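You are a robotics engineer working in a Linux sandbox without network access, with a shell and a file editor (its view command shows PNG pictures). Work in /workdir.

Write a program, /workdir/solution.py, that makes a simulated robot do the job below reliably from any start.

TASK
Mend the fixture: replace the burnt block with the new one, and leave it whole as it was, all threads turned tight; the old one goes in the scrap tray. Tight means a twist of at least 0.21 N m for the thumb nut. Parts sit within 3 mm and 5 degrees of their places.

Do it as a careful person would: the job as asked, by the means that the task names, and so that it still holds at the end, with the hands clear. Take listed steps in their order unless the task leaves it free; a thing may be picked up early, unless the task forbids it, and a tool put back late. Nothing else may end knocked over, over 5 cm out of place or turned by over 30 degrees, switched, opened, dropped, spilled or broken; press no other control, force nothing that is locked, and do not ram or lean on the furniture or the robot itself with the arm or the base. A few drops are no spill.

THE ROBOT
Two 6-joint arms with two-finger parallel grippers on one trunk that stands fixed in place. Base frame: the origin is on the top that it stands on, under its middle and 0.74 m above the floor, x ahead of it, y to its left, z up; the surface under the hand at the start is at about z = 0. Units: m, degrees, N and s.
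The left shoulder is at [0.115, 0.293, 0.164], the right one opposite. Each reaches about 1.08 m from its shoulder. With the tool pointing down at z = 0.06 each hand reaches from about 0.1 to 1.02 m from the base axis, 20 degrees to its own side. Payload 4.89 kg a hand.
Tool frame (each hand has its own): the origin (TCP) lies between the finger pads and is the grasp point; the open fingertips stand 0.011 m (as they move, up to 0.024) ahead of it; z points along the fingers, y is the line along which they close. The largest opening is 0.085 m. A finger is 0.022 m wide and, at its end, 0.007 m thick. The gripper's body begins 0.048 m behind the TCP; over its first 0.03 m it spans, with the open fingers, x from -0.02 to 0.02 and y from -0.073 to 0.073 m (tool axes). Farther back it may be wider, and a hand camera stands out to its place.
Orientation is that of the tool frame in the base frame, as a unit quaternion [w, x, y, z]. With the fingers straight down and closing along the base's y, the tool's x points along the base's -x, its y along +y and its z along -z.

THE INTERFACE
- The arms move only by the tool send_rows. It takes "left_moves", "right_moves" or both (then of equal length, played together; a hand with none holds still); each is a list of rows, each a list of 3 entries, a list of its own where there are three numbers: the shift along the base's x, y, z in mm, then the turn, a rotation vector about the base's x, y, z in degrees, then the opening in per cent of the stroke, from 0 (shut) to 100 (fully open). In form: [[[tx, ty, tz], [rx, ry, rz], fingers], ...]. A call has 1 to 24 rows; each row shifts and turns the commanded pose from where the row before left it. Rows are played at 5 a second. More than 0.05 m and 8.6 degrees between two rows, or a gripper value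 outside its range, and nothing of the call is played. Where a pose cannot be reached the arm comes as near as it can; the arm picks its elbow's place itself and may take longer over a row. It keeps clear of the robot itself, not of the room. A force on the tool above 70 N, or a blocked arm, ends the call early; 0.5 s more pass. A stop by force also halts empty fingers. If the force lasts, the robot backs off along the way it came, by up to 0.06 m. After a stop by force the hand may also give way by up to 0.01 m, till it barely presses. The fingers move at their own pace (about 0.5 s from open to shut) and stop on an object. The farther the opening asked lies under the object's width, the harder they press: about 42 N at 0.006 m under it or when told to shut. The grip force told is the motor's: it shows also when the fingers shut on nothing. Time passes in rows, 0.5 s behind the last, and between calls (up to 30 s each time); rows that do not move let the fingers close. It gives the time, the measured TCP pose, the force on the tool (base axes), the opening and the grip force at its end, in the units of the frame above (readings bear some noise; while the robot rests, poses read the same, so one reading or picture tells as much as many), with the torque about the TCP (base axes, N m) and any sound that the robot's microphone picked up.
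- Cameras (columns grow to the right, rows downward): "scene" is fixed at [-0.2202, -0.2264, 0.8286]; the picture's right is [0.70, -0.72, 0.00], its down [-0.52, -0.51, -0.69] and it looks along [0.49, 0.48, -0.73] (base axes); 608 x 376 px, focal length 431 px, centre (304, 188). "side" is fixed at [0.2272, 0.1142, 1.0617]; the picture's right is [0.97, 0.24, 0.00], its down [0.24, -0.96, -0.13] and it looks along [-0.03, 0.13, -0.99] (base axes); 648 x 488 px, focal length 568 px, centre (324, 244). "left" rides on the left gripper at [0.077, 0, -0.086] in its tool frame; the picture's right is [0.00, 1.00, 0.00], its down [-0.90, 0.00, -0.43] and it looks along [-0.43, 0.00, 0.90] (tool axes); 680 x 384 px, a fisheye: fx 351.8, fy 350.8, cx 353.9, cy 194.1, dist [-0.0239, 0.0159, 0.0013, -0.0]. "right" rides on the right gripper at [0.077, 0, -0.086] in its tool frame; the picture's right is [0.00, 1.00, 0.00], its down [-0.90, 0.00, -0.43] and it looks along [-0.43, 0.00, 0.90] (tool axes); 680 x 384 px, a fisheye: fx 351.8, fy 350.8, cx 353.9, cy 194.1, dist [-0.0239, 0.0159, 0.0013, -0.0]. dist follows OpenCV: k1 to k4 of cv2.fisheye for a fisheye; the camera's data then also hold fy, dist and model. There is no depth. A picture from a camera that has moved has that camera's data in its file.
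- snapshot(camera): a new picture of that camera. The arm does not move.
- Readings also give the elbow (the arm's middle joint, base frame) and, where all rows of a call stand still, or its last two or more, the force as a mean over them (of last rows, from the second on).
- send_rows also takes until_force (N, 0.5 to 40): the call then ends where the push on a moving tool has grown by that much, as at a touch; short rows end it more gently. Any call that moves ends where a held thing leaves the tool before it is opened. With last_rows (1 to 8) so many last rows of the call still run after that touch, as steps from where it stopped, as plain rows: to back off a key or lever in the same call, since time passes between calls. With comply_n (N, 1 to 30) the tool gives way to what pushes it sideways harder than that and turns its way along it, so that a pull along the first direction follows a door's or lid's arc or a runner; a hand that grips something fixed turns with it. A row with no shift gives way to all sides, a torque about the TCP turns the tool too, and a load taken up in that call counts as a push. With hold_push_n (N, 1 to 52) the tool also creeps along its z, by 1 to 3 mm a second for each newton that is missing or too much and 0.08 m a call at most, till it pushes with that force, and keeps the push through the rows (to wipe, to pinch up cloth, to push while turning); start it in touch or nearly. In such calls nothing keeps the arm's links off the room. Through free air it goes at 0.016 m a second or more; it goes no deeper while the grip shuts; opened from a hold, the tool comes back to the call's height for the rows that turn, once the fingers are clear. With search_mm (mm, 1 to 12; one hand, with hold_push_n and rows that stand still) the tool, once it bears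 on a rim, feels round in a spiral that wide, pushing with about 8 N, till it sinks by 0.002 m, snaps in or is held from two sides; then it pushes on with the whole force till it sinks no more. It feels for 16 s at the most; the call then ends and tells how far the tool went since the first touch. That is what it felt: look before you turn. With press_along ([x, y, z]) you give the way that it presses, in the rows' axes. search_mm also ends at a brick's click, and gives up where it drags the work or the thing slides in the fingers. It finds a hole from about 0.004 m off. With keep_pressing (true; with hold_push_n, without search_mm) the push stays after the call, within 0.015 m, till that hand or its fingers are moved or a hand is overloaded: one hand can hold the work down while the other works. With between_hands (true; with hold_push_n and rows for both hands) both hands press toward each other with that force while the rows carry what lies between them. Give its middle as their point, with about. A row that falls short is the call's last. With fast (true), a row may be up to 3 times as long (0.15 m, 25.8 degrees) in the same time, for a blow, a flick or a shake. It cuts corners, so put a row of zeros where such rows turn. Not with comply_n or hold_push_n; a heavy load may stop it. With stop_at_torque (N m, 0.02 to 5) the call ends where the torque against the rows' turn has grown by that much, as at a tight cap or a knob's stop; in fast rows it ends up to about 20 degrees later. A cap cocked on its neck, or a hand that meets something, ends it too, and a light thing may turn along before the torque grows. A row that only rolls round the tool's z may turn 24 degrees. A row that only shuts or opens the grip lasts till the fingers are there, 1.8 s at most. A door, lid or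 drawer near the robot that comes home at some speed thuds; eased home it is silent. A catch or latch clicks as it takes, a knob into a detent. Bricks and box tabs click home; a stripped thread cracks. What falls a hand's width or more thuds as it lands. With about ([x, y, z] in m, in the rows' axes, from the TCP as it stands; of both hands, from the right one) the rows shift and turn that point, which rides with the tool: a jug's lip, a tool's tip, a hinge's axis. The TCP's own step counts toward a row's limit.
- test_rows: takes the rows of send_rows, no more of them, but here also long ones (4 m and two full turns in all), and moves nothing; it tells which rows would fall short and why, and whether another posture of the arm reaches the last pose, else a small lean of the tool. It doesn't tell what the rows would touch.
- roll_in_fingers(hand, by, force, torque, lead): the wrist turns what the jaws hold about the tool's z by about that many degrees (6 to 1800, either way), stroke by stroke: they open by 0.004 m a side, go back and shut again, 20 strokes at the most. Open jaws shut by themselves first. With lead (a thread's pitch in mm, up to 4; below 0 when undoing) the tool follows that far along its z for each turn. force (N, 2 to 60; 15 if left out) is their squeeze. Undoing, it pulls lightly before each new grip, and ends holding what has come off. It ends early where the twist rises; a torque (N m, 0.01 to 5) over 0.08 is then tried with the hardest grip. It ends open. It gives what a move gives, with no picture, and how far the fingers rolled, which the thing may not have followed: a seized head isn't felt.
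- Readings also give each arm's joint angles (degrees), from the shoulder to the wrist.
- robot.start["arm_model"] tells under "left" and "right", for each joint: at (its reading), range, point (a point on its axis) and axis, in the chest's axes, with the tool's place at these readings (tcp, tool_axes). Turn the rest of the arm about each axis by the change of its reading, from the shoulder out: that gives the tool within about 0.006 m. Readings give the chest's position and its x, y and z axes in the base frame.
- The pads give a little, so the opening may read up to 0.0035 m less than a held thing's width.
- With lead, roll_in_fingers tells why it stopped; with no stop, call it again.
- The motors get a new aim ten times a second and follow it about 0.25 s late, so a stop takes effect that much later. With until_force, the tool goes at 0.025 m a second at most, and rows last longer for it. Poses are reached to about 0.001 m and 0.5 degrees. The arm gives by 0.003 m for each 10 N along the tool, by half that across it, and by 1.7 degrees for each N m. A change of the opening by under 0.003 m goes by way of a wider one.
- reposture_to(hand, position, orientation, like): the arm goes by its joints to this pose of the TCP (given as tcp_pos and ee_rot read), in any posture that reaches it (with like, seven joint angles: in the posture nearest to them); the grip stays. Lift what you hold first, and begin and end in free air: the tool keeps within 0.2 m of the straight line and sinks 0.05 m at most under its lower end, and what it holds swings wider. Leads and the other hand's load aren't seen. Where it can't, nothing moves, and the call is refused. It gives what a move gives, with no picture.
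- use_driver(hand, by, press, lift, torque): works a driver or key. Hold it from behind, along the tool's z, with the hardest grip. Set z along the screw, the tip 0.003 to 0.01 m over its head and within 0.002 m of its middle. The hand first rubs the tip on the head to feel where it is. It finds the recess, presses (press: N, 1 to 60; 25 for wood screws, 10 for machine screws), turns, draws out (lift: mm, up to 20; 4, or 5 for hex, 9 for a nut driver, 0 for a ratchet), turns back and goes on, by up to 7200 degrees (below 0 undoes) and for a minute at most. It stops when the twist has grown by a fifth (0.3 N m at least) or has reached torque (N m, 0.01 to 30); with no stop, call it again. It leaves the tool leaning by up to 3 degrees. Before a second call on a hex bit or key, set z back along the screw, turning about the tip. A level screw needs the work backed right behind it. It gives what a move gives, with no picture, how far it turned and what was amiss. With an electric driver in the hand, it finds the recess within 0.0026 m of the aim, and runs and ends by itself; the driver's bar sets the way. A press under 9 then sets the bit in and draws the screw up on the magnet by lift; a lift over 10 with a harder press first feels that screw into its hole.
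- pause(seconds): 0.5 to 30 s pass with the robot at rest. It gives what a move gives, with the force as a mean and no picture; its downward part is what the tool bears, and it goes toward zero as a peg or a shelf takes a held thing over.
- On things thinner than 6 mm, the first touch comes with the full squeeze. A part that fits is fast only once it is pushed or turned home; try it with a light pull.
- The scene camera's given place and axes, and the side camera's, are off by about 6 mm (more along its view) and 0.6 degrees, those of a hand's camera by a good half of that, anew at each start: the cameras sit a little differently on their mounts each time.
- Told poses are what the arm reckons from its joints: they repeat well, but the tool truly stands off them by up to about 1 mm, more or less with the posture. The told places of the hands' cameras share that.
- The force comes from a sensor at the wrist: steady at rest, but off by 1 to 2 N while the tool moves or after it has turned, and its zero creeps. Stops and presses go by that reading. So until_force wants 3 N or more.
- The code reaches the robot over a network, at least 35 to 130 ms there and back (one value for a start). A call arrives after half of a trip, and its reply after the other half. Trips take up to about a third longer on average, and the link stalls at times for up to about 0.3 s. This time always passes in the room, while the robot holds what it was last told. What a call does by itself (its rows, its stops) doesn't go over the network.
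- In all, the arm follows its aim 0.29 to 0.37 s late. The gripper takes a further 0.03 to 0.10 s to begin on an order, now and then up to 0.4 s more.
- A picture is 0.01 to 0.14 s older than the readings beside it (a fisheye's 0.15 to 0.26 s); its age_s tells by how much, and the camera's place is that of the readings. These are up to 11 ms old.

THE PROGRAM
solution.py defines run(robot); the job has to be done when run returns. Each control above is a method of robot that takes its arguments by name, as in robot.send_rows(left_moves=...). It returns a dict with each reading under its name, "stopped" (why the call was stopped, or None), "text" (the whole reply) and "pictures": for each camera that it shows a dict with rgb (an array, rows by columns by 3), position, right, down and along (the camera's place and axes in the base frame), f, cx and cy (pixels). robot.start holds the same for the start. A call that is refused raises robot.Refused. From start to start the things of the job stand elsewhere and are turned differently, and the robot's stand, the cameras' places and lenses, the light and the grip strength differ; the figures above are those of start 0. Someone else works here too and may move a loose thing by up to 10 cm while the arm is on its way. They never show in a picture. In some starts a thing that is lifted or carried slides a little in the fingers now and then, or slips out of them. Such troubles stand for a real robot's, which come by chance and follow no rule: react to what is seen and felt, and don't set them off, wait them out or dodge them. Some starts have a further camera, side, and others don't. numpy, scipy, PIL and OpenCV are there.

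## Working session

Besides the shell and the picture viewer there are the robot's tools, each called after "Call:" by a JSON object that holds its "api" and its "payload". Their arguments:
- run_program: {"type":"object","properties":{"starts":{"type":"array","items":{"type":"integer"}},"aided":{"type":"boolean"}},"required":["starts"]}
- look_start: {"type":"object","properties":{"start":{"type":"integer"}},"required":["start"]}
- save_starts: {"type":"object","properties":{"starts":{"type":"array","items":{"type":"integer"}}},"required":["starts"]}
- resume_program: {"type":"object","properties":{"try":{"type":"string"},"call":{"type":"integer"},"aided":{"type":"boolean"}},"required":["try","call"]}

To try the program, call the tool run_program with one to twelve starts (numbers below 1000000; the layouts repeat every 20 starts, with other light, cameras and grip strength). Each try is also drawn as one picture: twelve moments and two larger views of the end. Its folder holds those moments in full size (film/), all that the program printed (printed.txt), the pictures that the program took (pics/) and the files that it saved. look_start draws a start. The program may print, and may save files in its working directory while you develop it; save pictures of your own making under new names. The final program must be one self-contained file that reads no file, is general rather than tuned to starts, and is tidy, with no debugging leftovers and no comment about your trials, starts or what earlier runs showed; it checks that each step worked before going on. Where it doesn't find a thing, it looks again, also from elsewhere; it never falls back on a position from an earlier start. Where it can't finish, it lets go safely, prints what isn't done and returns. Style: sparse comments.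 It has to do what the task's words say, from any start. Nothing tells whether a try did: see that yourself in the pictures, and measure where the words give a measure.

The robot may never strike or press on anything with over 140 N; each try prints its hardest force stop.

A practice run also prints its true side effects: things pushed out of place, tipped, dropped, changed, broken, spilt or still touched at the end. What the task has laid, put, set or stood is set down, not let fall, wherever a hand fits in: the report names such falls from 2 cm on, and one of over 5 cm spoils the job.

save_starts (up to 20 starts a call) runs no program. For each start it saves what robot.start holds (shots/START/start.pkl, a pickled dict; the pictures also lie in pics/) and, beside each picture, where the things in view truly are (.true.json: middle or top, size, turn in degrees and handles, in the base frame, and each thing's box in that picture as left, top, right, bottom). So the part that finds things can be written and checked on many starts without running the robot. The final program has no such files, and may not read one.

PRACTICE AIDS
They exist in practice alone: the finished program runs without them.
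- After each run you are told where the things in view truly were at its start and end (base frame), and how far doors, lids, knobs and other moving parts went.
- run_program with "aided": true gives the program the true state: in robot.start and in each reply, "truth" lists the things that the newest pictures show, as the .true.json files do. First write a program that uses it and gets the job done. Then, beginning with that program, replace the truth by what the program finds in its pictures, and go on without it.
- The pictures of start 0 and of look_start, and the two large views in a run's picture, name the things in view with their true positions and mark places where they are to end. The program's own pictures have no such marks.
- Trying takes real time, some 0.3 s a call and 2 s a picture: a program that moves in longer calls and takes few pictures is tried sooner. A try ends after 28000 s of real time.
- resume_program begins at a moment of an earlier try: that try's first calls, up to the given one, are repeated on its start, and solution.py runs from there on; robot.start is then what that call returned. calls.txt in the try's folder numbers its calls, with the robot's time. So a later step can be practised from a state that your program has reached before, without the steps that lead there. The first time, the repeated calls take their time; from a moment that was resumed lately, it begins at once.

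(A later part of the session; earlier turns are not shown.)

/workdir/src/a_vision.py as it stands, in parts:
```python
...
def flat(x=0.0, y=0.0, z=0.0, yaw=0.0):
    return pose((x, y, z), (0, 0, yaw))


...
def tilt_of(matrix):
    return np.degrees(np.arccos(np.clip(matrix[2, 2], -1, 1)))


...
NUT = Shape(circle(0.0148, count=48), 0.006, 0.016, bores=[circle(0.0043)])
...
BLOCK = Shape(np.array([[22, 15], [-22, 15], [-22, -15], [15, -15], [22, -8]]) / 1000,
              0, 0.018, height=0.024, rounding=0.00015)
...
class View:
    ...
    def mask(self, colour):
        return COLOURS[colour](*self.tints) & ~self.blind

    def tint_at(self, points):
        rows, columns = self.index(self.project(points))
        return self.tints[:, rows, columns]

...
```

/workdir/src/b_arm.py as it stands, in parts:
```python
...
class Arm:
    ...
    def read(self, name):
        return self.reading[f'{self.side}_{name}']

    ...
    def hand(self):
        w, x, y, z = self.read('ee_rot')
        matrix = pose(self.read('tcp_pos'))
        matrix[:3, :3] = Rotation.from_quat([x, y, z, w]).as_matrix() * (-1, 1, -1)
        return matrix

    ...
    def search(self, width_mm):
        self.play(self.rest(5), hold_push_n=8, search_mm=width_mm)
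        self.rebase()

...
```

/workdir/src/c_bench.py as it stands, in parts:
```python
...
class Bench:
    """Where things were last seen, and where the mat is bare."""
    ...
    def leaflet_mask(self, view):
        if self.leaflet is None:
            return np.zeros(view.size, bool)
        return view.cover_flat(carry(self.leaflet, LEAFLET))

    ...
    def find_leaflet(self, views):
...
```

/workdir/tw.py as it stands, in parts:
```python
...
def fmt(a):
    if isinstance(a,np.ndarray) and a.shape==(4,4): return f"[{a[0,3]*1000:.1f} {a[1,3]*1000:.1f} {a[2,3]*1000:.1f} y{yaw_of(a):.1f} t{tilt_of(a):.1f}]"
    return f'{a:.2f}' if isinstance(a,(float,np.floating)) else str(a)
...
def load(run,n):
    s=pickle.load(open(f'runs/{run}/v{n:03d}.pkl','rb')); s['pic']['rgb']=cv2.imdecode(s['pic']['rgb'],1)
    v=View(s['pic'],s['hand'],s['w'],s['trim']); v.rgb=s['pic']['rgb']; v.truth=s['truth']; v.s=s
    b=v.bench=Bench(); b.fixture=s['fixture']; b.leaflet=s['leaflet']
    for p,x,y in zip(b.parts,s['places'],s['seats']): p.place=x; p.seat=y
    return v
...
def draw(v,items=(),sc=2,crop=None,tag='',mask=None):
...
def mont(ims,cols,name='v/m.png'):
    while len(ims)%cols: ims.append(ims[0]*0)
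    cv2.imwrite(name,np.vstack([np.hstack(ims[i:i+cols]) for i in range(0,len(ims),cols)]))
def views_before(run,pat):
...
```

```bash
cd /workdir && cat > t4.py <<'E'
from tw import *
ims=[]
for run,ns in (('010_start2',(1,2,3)),('010_start7',(1,3,4))):
    views=[load(run,n) for n in (1,2,3,4)]; b=Bench(); b.leaflet=b.find_leaflet(views)
    for n in ns:
        v=views[n-1]; ims.append(draw(v,sc=0.85,mask=b.leaflet_mask(v)|v.mask('orange')))
        if run[-1]=='7': print(v.tint_at([[0.185,-0.046,0.018]]).ravel())
mont(ims,3,'v/a.png')
ims=[]
import re
for run,pat,sh,k in (('010_start2','grip new',BLOCK,(0,1)),('010_start8','grip new',BLOCK,(0,1)),('010_start16','grip new',BLOCK,(0,1)),('010_start0','grip thumb',NUT,(0,1,3,4))):
    ns=views_before(run,pat); L=[l for l in open(f'runs/{run}/log.txt') if re.search(pat,l)]
    for i in k:
        v=load(run,ns[i]); name='new block' if sh is BLOCK else 'thumb nut'
        ts=[t for t in v.truth if t['name']==name]; t=min(ts,key=lambda t:norm(t['centre']-v.hand[:3,3])); T=flat(*t['centre'],t['yaw'])@flat(z=-sh.height/2)
        print(run,fmt(inv(v.hand)@T),t['tilt'],round(tilt_of(v.hand)),'|',L[i].split('] ',1)[1].strip()); ims.append(draw(v,[(sh.edges,T)],2.2,(340,380)))
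mont(ims,5)
E
python t4.py; grep -h calibrated runs/010_*/log.txt | cut -c1-150
```

```text
[ 0.44 -0.44  0.15]
[0.16 0.01 0.47]
[ 0.31 -0.15  0.32]
010_start2 [-1.0 0.1 -33.0 y-179.7 t0.3] 0 0 | [-8.2 -0.2 -25.6 y180.0 t8.8] 0.66
010_start2 [-0.0 0.5 -32.3 y179.8 t8.3] 9 8 | [-0.6 -0.1 -31.8 y180.0 t19.1] 0.79
010_start8 [-1.8 -0.8 -32.6 y-179.7 t0.3] 0 0 | [-7.7 -0.3 -26.1 y180.0 t11.6] 0.76
010_start8 [0.4 -1.1 -32.1 y-180.0 t12.3] 12 12 | [-0.5 -0.5 -31.6 y180.0 t23.2] 0.74
010_start16 [1.1 -0.4 -31.9 y-179.0 t0.4] 0 0 | [0.1 0.1 -32.9 y-180.0 t0.2] 0.75
010_start16 [0.6 -0.4 -32.8 y-180.0 t0.3] 0 0 | [-6.7 0.7 -24.5 y180.0 t12.7] 0.81
010_start0 [-1.4 0.2 -27.7 y-156.9 t0.3] 0 0 | [-0.2 0.6 -28.9 y0.0 t0.3] 0.71
010_start0 [0.9 0.0 -27.4 y-157.7 t0.4] 0 0 | [-0.1 -1.5 -25.6 y0.0 t0.2] 0.84
010_start0 [-0.3 -0.3 -27.0 y-156.9 t0.1] 1 0 | [-4.5 0.2 -22.8 y-0.0 t3.5] 0.85
010_start0 [-1.1 -0.1 -27.3 y-156.9 t3.6] 4 4 | [-2.4 -0.1 -24.9 y0.0 t1.9] 0.85
35 calibrated left 7 [239.9 99.5 0.0 y89.9 t0.0] 0.77 [-0.5 2.92 -3.15 -0.13 0.23 -0.11 -0.28 -0.76 -0.35]
69 calibrated right 7 [239.4 100.4 0.0 y90.0 t0.0] 0.73 [ 1.12 -0.61 -2.42 -0.34 0.01 0.19 -0.24 -0.13 -0.51]
37 calibrated left 7 [290.0 149.7 0.0 y89.9 t0.0] 0.84 [-0.79 -0.96 1.41 0.09 0.08 -0.06 -0.33 -0.13 0.42]
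74 calibrated right 7 [288.8 150.1 0.0 y90.1 t0.0] 0.85 [ 2.38 -3.09 0.45 -0.02 -0.2 0.38 0.19 0.67 -0.89]
34 calibrated left 7 [339.9 49.7 0.0 y89.9 t0.0] 0.80 [-1.56 -3.48 -5.23 0.03 0.08 0.23 -0.56 -0.15 0.36]
68 calibrated right 7 [339.3 50.5 0.0 y90.0 t0.0] 0.81 [ 1.89 -1.6 1.23 0.32 0. -0.08 -0.17 -0.07 0.38]
36 calibrated left 7 [240.5 -0.1 0.0 y90.1 t0.0] 0.83 [ 0.11 -3.09 2.66 0.01 -0.11 0.08 -0.32 0.45 -0.36]
71 calibrated right 7 [240.1 0.8 0.0 y90.1 t0.0] 0.81 [-0.79 2.24 -4.05 0.35 0.01 -0.11 -0.02 0.16 0.36]
35 calibrated left 7 [290.1 150.1 0.0 y90.1 t0.0] 0.82 [-0.55 0.13 2.37 -0.14 0.27 0.15 -0.48 -0.92 0.15]
68 calibrated right 7 [289.0 149.2 0.0 y90.0 t0.0] 0.83 [ -2.28 2.89 -11.05 0.26 0.14 -0.36 -0.39 -0.48 0.52]
34 calibrated left 7 [340.0 149.6 0.0 y90.1 t0.0] 0.83 [-0.63 -0.75 -0.6 0.28 -0.24 0.2 -0.38 0.87 0.67]
68 calibrated right 7 [339.9 151.0 0.0 y90.1 t0.0] 0.84 [ 2.82 -3.16 5.29 0.23 0.18 0.19 -0.07 -0.8 -0.13]
68 calibrated right 7 [290.5 -0.6 0.0 y90.0 t0.0] 0.85 [-0.67 -3.18 -0.78 -0. 0.12 -0.03 -0.12 -0.32 -0.34]
104 calibrated left 7 [289.9 0.2 0.0 y90.2 t0.0] 0.85 [-1.22 -1.01 -4.28 0.23 0. -0.23 -0.18 0.05 0.31]
34 calibrated left 7 [290.0 100.9 0.0 y90.2 t0.0] 0.80 [ 1.97 -1.49 -4.01 -0.2 0.22 0.35 0.16 -0.76 -0.72]
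68 calibrated right 7 [290.1 100.2 0.0 y89.9 t0.0] 0.84 [-1.06 -1.04 -0.44 0.09 0.01 0.08 -0.29 0.09 -0.05]
```

View /workdir/v/a.png

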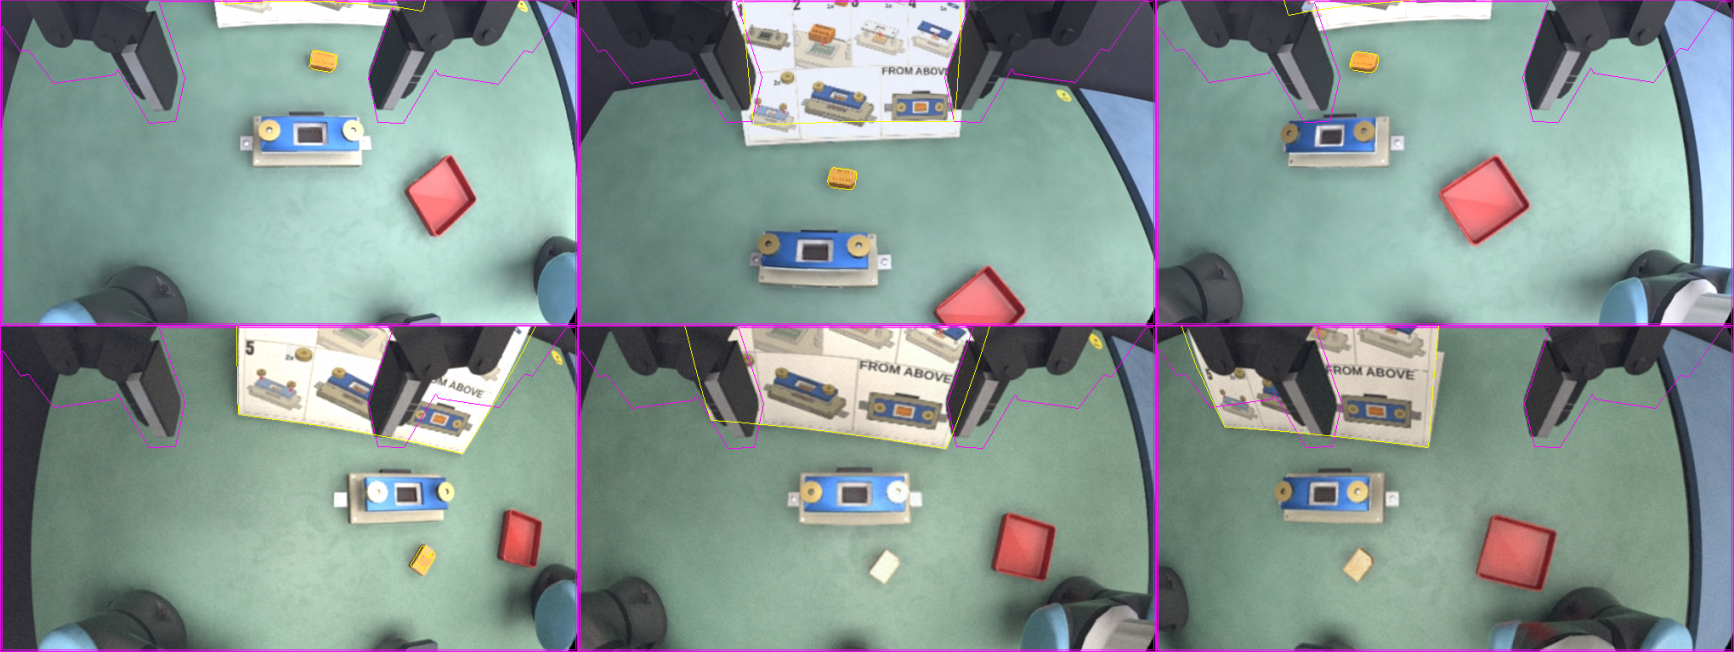

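View /workdir/v/m.png

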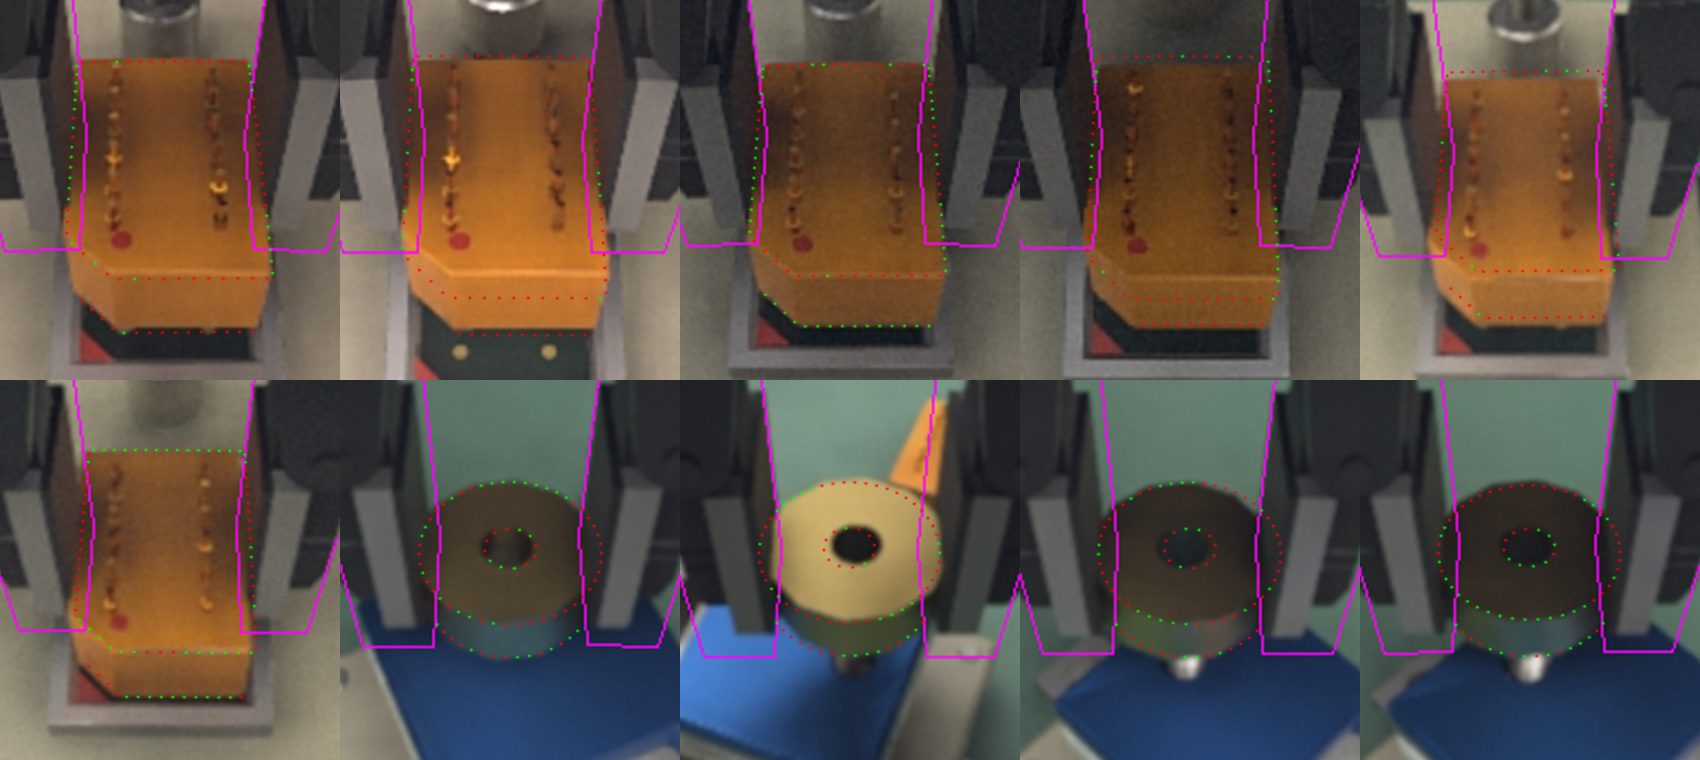

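```bash
cd /workdir && grep -n 'try burnt' runs/010_start15/log.txt | head -5 | cut -c1-130; grep -B6 -A1 'noreach\|fell' runs/010_start16/log.txt | grep -v noreach | head -0; awk '/STEP fit the new/{f=1} f' runs/010_start16/log.txt | head -14 | cut -c1-170; python - <<'E'
from tw import *
import re,collections
S=collections.defaultdict(list)
for f in glob.glob('runs/010_*/log.txt'):
    L=open(f).read().split('\n')
    for a,b in zip(L,L[1:]):
        m=re.search(r'try (\w+) .* ([\d.]+)$',a)
        if m and 'locate' in b and 'None' not in b: S[m[1]].append(float(m[2]))
for k in S: print(k,len(S[k]),sorted(S[k])[:8])
v=load('010_start2',2); print(v.tints[:,225,330],v.rgb[225,330],v.tints[:,330,330],v.rgb[330,330])
n=views_before('010_start15','locate burnt block None')[0]; ims=[]
for k in (n,n+1):
    v=load('010_start15',k); ims.append(draw(v,sc=1.2,mask=v.mask('charred')))
ns=views_before('010_start16','locate thumb')
for k in (ns[-9],ns[-8]):
    v=load('010_start16',k); ims.append(draw(v,sc=1.2,mask=v.mask('brass')))
mont(ims,2)
E
```

```text
309:416 try burnt block [168.3 -277.3 4.0 y108.4 t0.0] [169.2 -277.0 4.0 y-71.3 t0.0] 0.56
310:416 try burnt block [169.3 -274.9 4.0 y108.5 t0.0] [169.2 -277.0 4.0 y-71.3 t0.0] 0.56
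311:416 try burnt block [88.5 -391.7 0.0 y85.4 t0.0] [93.9 -394.8 -0.0 y-103.1 t0.0] 0.51
312:416 try burnt block [169.9 -276.2 0.0 y107.8 t0.0] [170.0 -278.0 0.0 y-71.4 t0.0] 0.61
313:416 try burnt block [88.5 -391.7 0.0 y85.4 t0.0] [93.9 -394.8 -0.0 y-103.1 t0.0] 0.51
348 STEP fit the new block
354 . c236 r  [148.7 48.7 84.3] j 62.90 63.80 F [0.6, -0.3, -0.1] Tz 0.02 w 43.70 g 0.10 
354 . view 39
354 try new block [149.2 48.6 0.0 y179.2 t0.0] [151.3 52.0 0.0 y170.2 t0.0] 1.00
354 locate new block [151.3 52.0 0.0 y170.2 t0.0]
356 . c239 r  [151.4 52.4 58.4] j 62.80 72.60 F [0.8, -0.3, 0.4] Tz 0.05 w 43.70 g 0.00 
358 . c240 r {'until_force': 6} [151.4 52.4 32.2] j 62.80 72.60 F [-0.4, -0.1, 0.3] Tz -0.01 w 43.70 g 0.10 
359 . c241 r  [151.4 52.4 32.4] j 62.90 72.60 F [-0.3, 0.2, 0.7] Tz 0.00 w 29.90 g 40.50 
361 . c242 r {'until_force': 20} [151.4 52.3 44.1] j 62.80 72.60 F [0.5, -0.3, -0.6] Tz -0.02 w 29.90 g 41.00 
365 . c244 r  [289.7 149.7 68.9] j 55.30 -34.70 F [-1.0, 1.0, -0.8] Tz -0.10 w 29.90 g 41.10 
365 . view 40
365 grip new block [0.0 0.0 -32.4 y180.0 t0.1] [0.1 0.1 -32.9 y-180.0 t0.2] 0.75
366 . c246 r  [289.8 149.5 65.9] j 55.50 -34.50 F [-1.0, 1.0, -1.0] Tz -0.09 w 29.90 g 40.40 
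368 . c247 r {'until_force': 4} [289.6 149.5 58.8] j 55.50 -34.50 F [0.4, -0.1, 0.7] Tz -0.02 w 29.90 g 40.90 stopped in row 10 (right hand): the force on the tool change
thumb 64 [0.0, 0.75, 0.76, 0.78, 0.79, 0.8, 0.8, 0.8]
nest 23 [0.73, 0.92, 0.93, 0.94, 0.95, 0.95, 0.96, 0.96]
guide 24 [0.92, 0.97, 1.0, 1.0, 1.0, 1.0, 1.0, 1.0]
scrap 8 [0.75, 0.87, 0.9, 0.92, 0.98, 0.99, 1.0, 1.0]
burnt 8 [0.58, 0.82, 0.98, 0.98, 0.98, 0.98, 0.98, 0.98]
new 19 [0.62, 0.81, 0.97, 1.0, 1.0, 1.0, 1.0, 1.0]
[0.21 0.08 0.39] [239 243 247] [0.26 0.01 0.25] [220 212 199]
```

View /workdir/v/m.png

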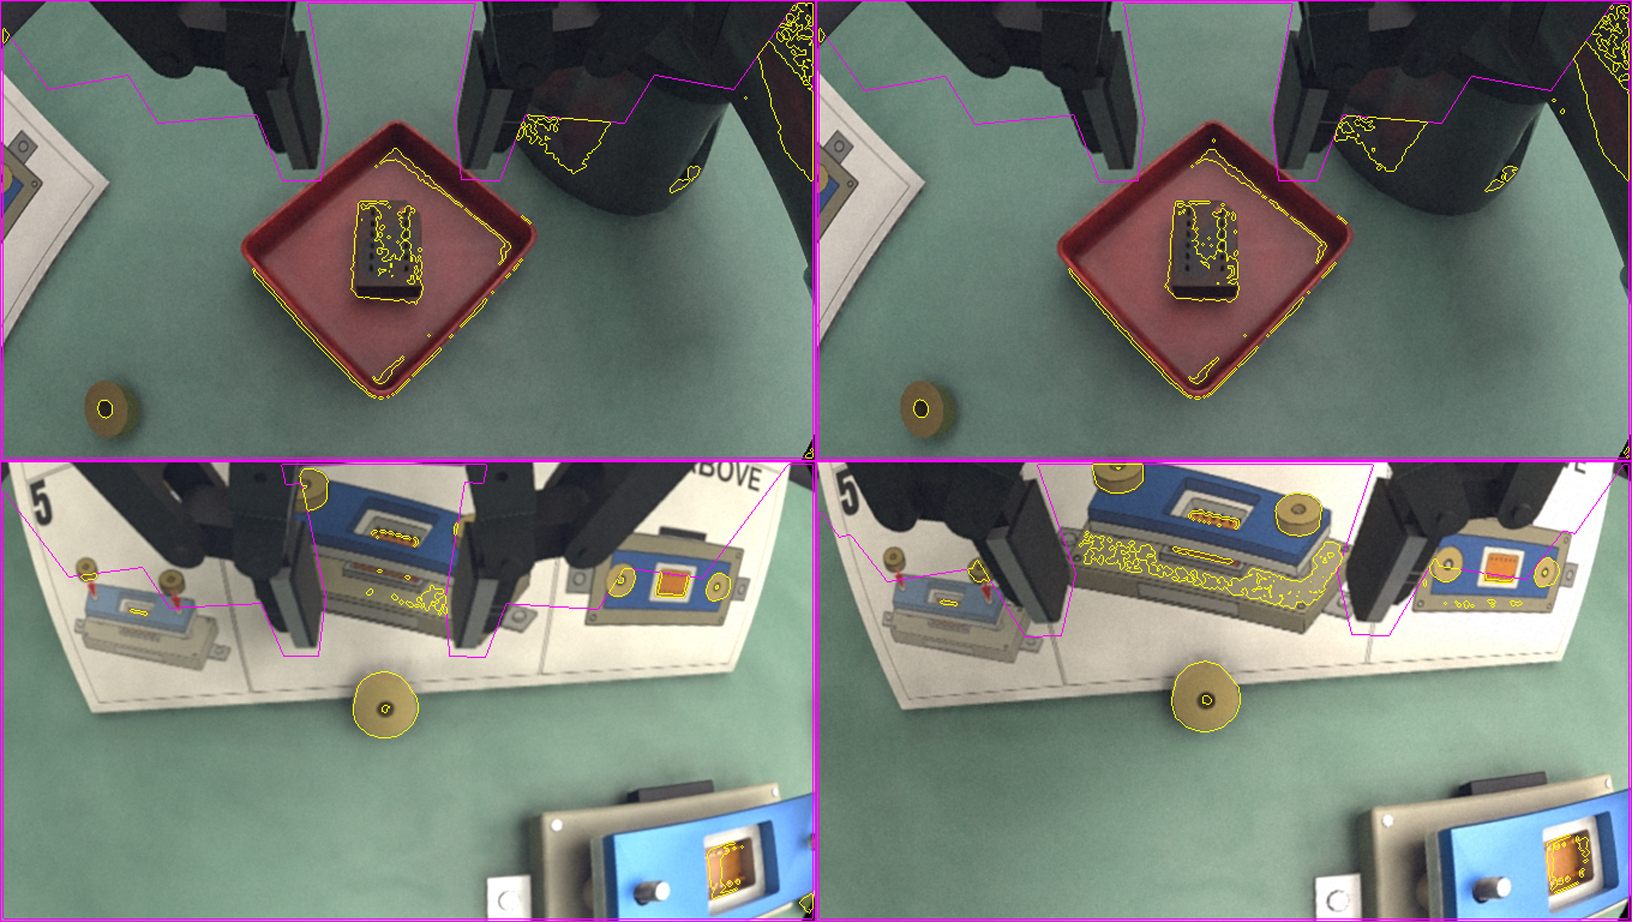

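```bash
cd /workdir && wc -l src/*.py && cat build.sh && cat src/a_vision.py
```

```text
  405 src/a_vision.py
  184 src/b_arm.py
  223 src/c_bench.py
  706 src/d_job.py
   52 src/z_dev.py
 1570 total
#!/bin/bash
cd /workdir
if [ "$1" = final ]; then cat src/[a-d]_*.py | grep -v '# dev$' > solution.py; else cat src/[a-d]_*.py src/z_dev.py $2 > solution.py; fi
python -c "import solution" && wc -l solution.py
"""Mends the fixture: takes it apart, swaps the burnt block for the new one and builds it up again.

Poses are 4 x 4 matrices in the base frame. A part's origin is the middle of its foot. A hand's
frame is its tool frame turned z up: the fingers close along y and the camera sits on the -x side.
"""
import re
from contextlib import suppress
from functools import partial
from itertools import product

import cv2
import numpy as np
from numpy.linalg import inv, norm
from scipy import ndimage
from scipy.optimize import least_squares, minimize
from scipy.spatial.transform import Rotation


# ---------------------------------------------------------------- geometry

def pose(shift=(0, 0, 0), turn=(0, 0, 0)):
    matrix = np.eye(4)
    matrix[:3, :3] = Rotation.from_rotvec(turn, degrees=True).as_matrix()
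    matrix[:3, 3] = shift
    return matrix


def flat(x=0.0, y=0.0, z=0.0, yaw=0.0):
    return pose((x, y, z), (0, 0, yaw))


def nudged(matrix, shift=(0, 0, 0), turn=(0, 0, 0)):
    """The pose shifted and turned about its own origin, in the base's axes."""
    return pose(matrix[:3, 3] + shift, turn) @ pose(-matrix[:3, 3]) @ matrix


def carry(matrix, points):
    return np.asarray(points) @ matrix[:3, :3].T + matrix[:3, 3]


def yaw_of(matrix):
    return np.degrees(np.arctan2(matrix[1, 0] - matrix[0, 1], matrix[0, 0] + matrix[1, 1]))


def tilt_of(matrix):
    return np.degrees(np.arccos(np.clip(matrix[2, 2], -1, 1)))


def wrap(angle, period=360):
    return (angle + period / 2) % period - period / 2


def spread(half, step):
    count = int(round(half / step))
    return np.arange(-count, count + 1) * step


def rectangle(length, width):
    return np.array([[1, 1], [-1, 1], [-1, -1], [1, -1]]) * [length / 2, width / 2]


def circle(radius, x=0.0, count=12):
    angles = np.linspace(0, 2 * np.pi, count, endpoint=False)
    return np.c_[x + radius * np.cos(angles), radius * np.sin(angles)]


def walk(polygon, step):
    """Evenly spaced points along a closed polygon, with their directions."""
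    points, directions = [], []
    for a, b in zip(polygon, np.roll(polygon, -1, axis=0)):
        count = max(1, int(norm(b - a) / step))
        points += [a + (b - a) * (i + 0.5) / count for i in range(count)]
        directions += [(b - a) / norm(b - a)] * count
    return np.array(points), np.array(directions)


def at_height(points, z):
    return np.c_[points, np.full(len(points), z)]


def depth_in(polygon, point):
    return cv2.pointPolygonTest(np.float32(polygon * 1000), np.multiply(point, 1000.0), True) / 1000


class Shape:
    """A prism with holes. An edge sample holds its place, its direction and two face normals."""

    def __init__(self, outline, low, high, window=None, bores=(), height=None, rounding=0.0):
        self.outline, self.low, self.high = outline, low, high
        self.height = height or high
        self.length, self.width = np.ptp(outline, axis=0)
        holes = [*bores] if window is None else [window[::-1], *bores]
        samples = []
        for polygon in (outline, *holes):
            inset = rounding if polygon is outline else 0.0
            for point, (dx, dy) in zip(*walk(polygon, 0.002)):
                for z, up in ((high, 1), (low, -1)):
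                    side = (0, 0, up) if any(polygon is bore for bore in bores) else (dy, -dx, 0)
                    place = np.array([*point, z]) - inset * np.array([dy, -dx, up])
                    samples.append([place, (dx, dy, 0), (0, 0, up), side])
        self.edges = np.array(samples)
        rim = np.r_[outline, walk(outline, 0.01)[0]]
        self.hull = np.r_[at_height(rim, low), at_height(rim, high)]
        self.bulk = np.r_[at_height(rim, 0), at_height(rim, self.height), at_height(rim / 2, 0)]
        grid = product(spread(self.length / 2, 0.004), spread(self.width / 2, 0.004))
        self.face = at_height([point for point in grid if depth_in(outline, point) > 0.002 and
                               all(depth_in(hole, point) < -0.002 for hole in holes)], high)

    def edges_at(self, x, z):
        edges = self.edges.copy()
        edges[:, 0] += (x, 0, z)
        return edges


STUD_X, STUD_TOP, PITCH, THREAD = 0.058, 0.072, 0.00125, 0.007
BLOCK_Z, GUIDE_Z, FRAME_Z, NUT_Z, RIM_Z, TRAY_FLOOR = 0.022, 0.04, 0.05, 0.06, 0.028, 0.004
BORES = [circle(0.0046, STUD_X), circle(0.0046, -STUD_X)]
NUT = Shape(circle(0.0148, count=48), 0.006, 0.016, bores=[circle(0.0043)])
FRAME = Shape(rectangle(0.14, 0.05), 0, 0.01, rectangle(0.049, 0.035), BORES, rounding=0.0003)
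GUIDE = Shape(rectangle(0.14, 0.05), 0, 0.01, rectangle(0.036, 0.024), BORES, rounding=0.0002)
BLOCK = Shape(np.array([[22, 15], [-22, 15], [-22, -15], [15, -15], [22, -8]]) / 1000,
              0, 0.018, height=0.024, rounding=0.00015)
TRAY = Shape(rectangle(0.11, 0.1), 0, 0.025)
BASE = Shape(rectangle(0.17, 0.08), 0, 0.022)
STUD = Shape(rectangle(0.008, 0.008), 0, STUD_TOP)
LEAFLET = np.array([[0, 0.21, 0], [0, -0.21, 0], [0.135, -0.21, 0.265], [0.135, 0.21, 0.265]])
WHOLE_FIXTURE = np.r_[FRAME.edges_at(0, FRAME_Z)[abs(FRAME.edges[:, 0, 0]) < 0.04],
                      NUT.edges_at(STUD_X, NUT_Z), NUT.edges_at(-STUD_X, NUT_Z)]
POCKET_MARK = (0.0205, -0.0135, 0.026)


def finger_reach(width):
    """How far the fingertips stand below the TCP at this opening."""
    return np.interp(width, (0, 0.03, 0.05, 0.068, 0.085), (0.0243, 0.0239, 0.0212, 0.017, 0.0113))


# ---------------------------------------------------------------- vision

# Tests on log(R/G), log(B/G) and log(G), each relative to the mat.
COLOURS = {
    'mat': lambda r, b, g: (abs(r) < 0.1) & (abs(b) < 0.09) & (g > -1.0),
    'blue': lambda r, b, g: (b > 0.25) & (b - r > 0.35),
    'brass': lambda r, b, g: (b < -0.09) & (r > 0.08) & (r < 0.5),
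    'orange': lambda r, b, g: (b < -0.12) & (r > 0.38),
    'white': lambda r, b, g: (r > 0.12) & (r < 0.36) & (b > 0.035) & (b < 0.22) & (g > -0.3),
    'paper': lambda r, b, g: (r > 0.12) & (r < 0.36) & (b > -0.06) & (b < 0.18) & (g > -0.45),
    'red': lambda r, b, g: (r > 0.6) & (b > -0.08),
    'charred': lambda r, b, g: (r > 0.17) & (r < 0.62) & (g < -0.55),
}


class View:
    """One picture of a hand camera; trim corrects the camera's told place, axes and lens."""

    def __init__(self, picture, hand, width, trim):
        self.told = np.eye(4)
        self.told[:3] = np.array([picture[k] for k in ('right', 'down', 'along', 'position')]).T
        self.lens = np.array([picture[k] for k in ('f', 'fy', 'cx', 'cy')])
        self.dist = np.array(picture['dist'], float)
        self.hand = hand
        self.adjust(trim)
        rgb = np.asarray(picture['rgb'], np.float32)
        self.size = rgb.shape[:2]
        self.sharp = cv2.GaussianBlur(rgb, (0, 0), 0.7)
        logs = np.log(cv2.GaussianBlur(rgb, (0, 0), 1.0) + 6)
        red, green, blue = np.moveaxis(logs, 2, 0)
        mat = (green > red + 0.08) & (green > blue - 0.02) & (green > np.log(50))
        logs = logs - np.median(logs[mat] if mat.any() else logs.reshape(-1, 3), axis=0)
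        red, green, blue = np.moveaxis(logs, 2, 0)
        self.tints = np.array([red - green, blue - green, green])
        soft = np.log(cv2.GaussianBlur(rgb, (0, 0), 1.5) + 20)
        self.slopes = np.stack(np.gradient(soft, axis=(1, 0)), axis=-1)
        self.blind = self.finger_mask(width)

    def adjust(self, trim):
        self.camera = self.told @ pose(trim[:3], trim[3:6])
        self.focal = self.lens[:2] * (1 + trim[6])
        self.centre = self.lens[2:] + trim[7:9]

    def radius(self, angle):
        return angle * np.polyval([*self.dist[::-1], 1], angle ** 2)

    def pixels(self, local):
        across = np.hypot(local[..., 0], local[..., 1]) + 1e-12
        scale = self.radius(np.minimum(np.arctan2(across, local[..., 2]), 1.6)) / across
        return local[..., :2] * scale[..., None] * self.focal + self.centre

    def project(self, points):
        return self.pixels(carry(inv(self.camera), points))

    def on_plane(self, pixels, z):
        plane = (np.asarray(pixels, float) - self.centre) / self.focal
        radii = norm(plane, axis=1) + 1e-12
        table = np.linspace(0, 1.6, 400)
        angles = np.interp(radii, self.radius(table), table)
        rays = np.c_[plane * (np.sin(angles) / radii)[:, None], np.cos(angles)]
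        rays = rays @ self.camera[:3, :3].T
        lengths = (z - self.camera[2, 3]) / np.minimum(rays[:, 2], -0.05)
        return (self.camera[:3, 3] + rays * lengths[:, None])[:, :2]

    def index(self, pixels):
        columns, rows = np.moveaxis(np.rint(pixels).astype(int), -1, 0)
        return rows.clip(0, self.size[0] - 1), columns.clip(0, self.size[1] - 1)

    def cover(self, points):
        """Mask of the convex body with these points."""
        mask = np.zeros(self.size, np.uint8)
        cv2.fillConvexPoly(mask, cv2.convexHull(np.rint(self.project(points)).astype(np.int32)), 1)
        return mask > 0

    def cover_flat(self, corners):
        """Mask of a large flat polygon, whose sides the lens bends."""
        steps = np.linspace(0, 1, 8, endpoint=False)[:, None]
        rim = np.concatenate([a + steps * (b - a) for a, b in zip(corners, np.roll(corners, -1, 0))])
        mask = np.zeros(self.size, np.uint8)
        cv2.fillPoly(mask, [np.rint(self.project(rim) * 8).astype(np.int32)], 1, shift=3)
        return mask > 0

    def finger_mask(self, width):
        mask = np.ones(self.size, bool)
        mask[3:-3, 3:-3] = False
        tip, inner = -finger_reach(width), width / 2
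        for side in (1, -1):
            pad = product((-0.012, 0.012), (side * (inner - 0.001), side * (inner + 0.011)),
                          (tip - 0.001, tip + 0.05))
            link = product((-0.02, 0.02), (side * (inner + 0.006), side * (inner + 0.032)),
                           (tip + 0.039, tip + 0.07))
            knuckle = product((-0.02, 0.02), (side * (inner + 0.01), side * 0.078),
                              (tip + 0.056, tip + 0.1))
            for corners in (pad, link, knuckle):
                mask |= self.cover(carry(self.hand, list(corners)))
        return mask

    def mask(self, colour):
        return COLOURS[colour](*self.tints) & ~self.blind

    def tint_at(self, points):
        rows, columns = self.index(self.project(points))
        return self.tints[:, rows, columns]

    def facing(self, edges, place):
        """The edge samples that face the camera: model points, pixels and pixel normals."""
        local = inv(self.camera) @ place
        points, directions = edges[:, 0], edges[:, 1]
        sight = inv(local)[:3, 3] - points
        facing = np.einsum('nkj,nj->nk', edges[:, 2:], sight / norm(sight, axis=1)[:, None])
        seen = facing.max(axis=1) > 0.2
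        points, directions = points[seen], directions[seen]
        pixels = self.pixels(carry(local, points))
        along = self.pixels(carry(local, points + 1e-4 * directions)) - pixels
        along /= norm(along, axis=1)[:, None] + 1e-12
        return points, pixels, along[:, ::-1] * (1, -1)

    def nearest_edges(self, pixels, normals, reach):
        """Offsets along the normals to the clearest edge within reach, and its contrast."""
        steps = spread(reach + 1, 0.5)
        spots = (pixels[:, None] + steps[:, None] * normals[:, None]).astype(np.float32)
        profile = cv2.remap(self.sharp, spots[..., 0], spots[..., 1], cv2.INTER_CUBIC)
        slope, steps = norm(profile[:, 2:] - profile[:, :-2], axis=2), steps[2:-2]
        before, here, after = slope[:, :-2], slope[:, 1:-1], slope[:, 2:]
        peaks = np.where((here >= before) & (here > after), here, 0)
        best = np.arange(len(pixels)), np.argmax(peaks * np.exp(-(steps / reach) ** 2), axis=1)
        bend = np.minimum(before[best] - 2 * here[best] + after[best], -1e-6)
        between = np.clip(0.25 * (before[best] - after[best]) / bend, -0.25, 0.25)
        return steps[best[1]] + between, peaks[best]


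def patches(mask, least=40):
    """Outlines of the connected patches in a mask, largest first."""
    closed = cv2.morphologyEx(mask.astype(np.uint8), cv2.MORPH_CLOSE, np.ones((5, 5), np.uint8))
    opened = cv2.morphologyEx(closed, cv2.MORPH_OPEN, np.ones((3, 3), np.uint8))
    outlines = cv2.findContours(opened, cv2.RETR_EXTERNAL, cv2.CHAIN_APPROX_NONE)[0]
    outlines = sorted(outlines, key=cv2.contourArea, reverse=True)
    return [outline[:, 0] for outline in outlines if cv2.contourArea(outline) >= least]


def filled(outline, size):
    return cv2.fillPoly(np.zeros(size, np.uint8), [outline], 1) > 0


def bounding_box(points):
    """Middle, length, width and yaw of the smallest rectangle round these points."""
    middle, (length, width), yaw = cv2.minAreaRect((points[:, :2] * 1000).astype(np.float32))
    if length < width:
        length, width, yaw = width, length, yaw + 90
    return np.array(middle) / 1000, length / 1000, width / 1000, yaw


def overlay(views, masks, render, guesses, stride):
    """Slides and turns a silhouette until it covers the masks; gives its pose and the overlap."""
    gains = [np.where(view.blind, 0, np.where(mask, 1, -1)) for view, mask in zip(views, masks)]
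    results = []
    for guess in guesses:
        def moved(change):
            return nudged(guess, (change[0] * stride, change[1] * stride, 0), (0, 0, change[2] * 12))

        def cost(change):
            place = moved(change)
            return -sum(gain[render(view, place)].sum() for view, gain in zip(views, gains))

        simplex = np.r_[np.zeros((1, 3)), np.eye(3)]
        best = minimize(cost, simplex[0], method='Nelder-Mead', options={
            'initial_simplex': simplex, 'xatol': 0.03, 'fatol': np.inf, 'maxfev': 160})
        results.append((best.fun, moved(best.x)))
    place = min(results, key=lambda result: result[0])[1]
    shapes = [render(view, place) & ~view.blind for view in views]
    both = sum((shape & mask).sum() for shape, mask in zip(shapes, masks))
    either = sum((shape | mask & ~view.blind).sum() for shape, mask, view in zip(shapes, masks, views))
    return place, both / max(either, 1)


def sweep(view, edges, places, shifts):
    """The one of these places, moved by one of these shifts, whose edges match the picture best."""
    best = (-1.0, places[0])
    moves = np.asarray(shifts) @ view.camera[:3, :3]
    for place in places:
        points, _, normals = view.facing(edges, place)
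        stride = 1 + len(points) // 140
        points, normals = points[::stride], normals[::stride]
        spots = view.index(view.pixels(carry(inv(view.camera) @ place, points) + moves[:, None]))
        slopes = view.slopes[spots]
        across = norm(np.einsum('snck,nk->snc', slopes, normals), axis=2)
        along = norm(np.einsum('snck,nk->snc', slopes, normals[:, ::-1] * (1, -1)), axis=2)
        match = np.maximum(across - 1.5 * along, 0)
        scores = np.where(view.blind[spots], 0.25, match / (match + 0.04)).mean(axis=1)
        if scores.max() > best[0]:
            best = (scores.max(), pose(shifts[int(scores.argmax())]) @ place)
    return best[1]


def fit_edges(views, edges, model, numbers):
    """Fits the numbers, scaled to a unit prior; model(numbers, view) is the shape's pose there.

    Gives the numbers and the share of the shape's edges that the pictures bear out.
    """
    support = 0.0
    for reach in (4, 2.5, 1.5, 1.5):
        matches, total = [], 0
        for view in views:
            points, pixels, normals = view.facing(edges, model(numbers, view))
            offsets, contrast = view.nearest_edges(pixels, normals, reach)
            open_to_view = ~view.blind[view.index(pixels)]
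            keep = open_to_view & (contrast > 2.5)
            total += max(open_to_view.sum(), 0.4 * len(points))
            aims = pixels + offsets[:, None] * normals
            weights = np.minimum(contrast / 12, 1)
            matches.append((view, points[keep], aims[keep], normals[keep], weights[keep]))

        def gaps(values):
            return np.concatenate([
                ((view.project(carry(model(values, view), points)) - aims) * normals).sum(axis=1)
                for view, points, aims, normals, _ in matches])

        def residuals(values):
            errors = gaps(values)
            softened = errors / np.sqrt(1 + (errors / (0.5 * reach)) ** 2)
            return np.r_[softened * np.concatenate([match[4] for match in matches]), values]

        numbers = least_squares(residuals, numbers, max_nfev=12).x
        support = (abs(gaps(numbers)) < 0.8).sum() / total
    return numbers, support


def refine(view, edges, place, play):
    """Edge fit about a place; play is the prior spread along its axes (m) and about them (degrees)."""
    def model(numbers, _):
        change = numbers * play
        return place @ pose(change[:3], change[3:])

    numbers, support = fit_edges([view], edges, model, np.zeros(6))
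    return model(numbers, view), support


def calibrate(views, guess):
    """The camera's trim and the fixture's pose that best explain these views of the whole fixture."""
    priors = np.array([0.002, 0.002, 0.005, 0.15, 0.15, 0.2, 0.005, 0.7, 0.7, 0.01, 0.01, 5])
    marks = at_height(FRAME.outline * 0.6, NUT_Z + 0.006)
    shifts = list(product(spread(0.0135, 0.0015), spread(0.0135, 0.0015), spread(0.012, 0.004)))
    sighted = []
    for view in views:
        place = sweep(view, WHOLE_FIXTURE, [guess @ flat(yaw=a) for a in spread(3, 1.5)], shifts)
        place, _ = refine(view, WHOLE_FIXTURE, place, (0.003, 0.003, 0.004, 0.5, 0.5, 2))
        sighted.append(view.project(carry(place, marks)))

    def model(numbers, view):
        values = numbers * priors
        view.adjust(values[:9])
        return guess @ flat(values[9], values[10], 0, values[11])

    def residuals(numbers):
        places = [model(numbers, view) for view in views]
        pixels = [view.project(carry(place, marks)) for view, place in zip(views, places)]
        return np.r_[np.ravel(np.subtract(pixels, sighted)), numbers]

    rough = least_squares(residuals, np.zeros(12), loss='soft_l1', f_scale=2).x
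    numbers, support = fit_edges(views, WHOLE_FIXTURE, model, rough)
    return (numbers * priors)[:9], model(numbers, views[0]), support


def redder_end(view, place, mark):
    """By how much a mark's spot is redder than the spot half a turn round."""
    spot = at_height(np.r_[circle(0.0007, count=6), circle(0.0016)], 0) + mark
    scores = [np.sort(view.tint_at(carry(place @ flat(yaw=yaw), spot))[0])[-6:].mean()
              for yaw in (0, 180)]
    return scores[0] - scores[1]
```

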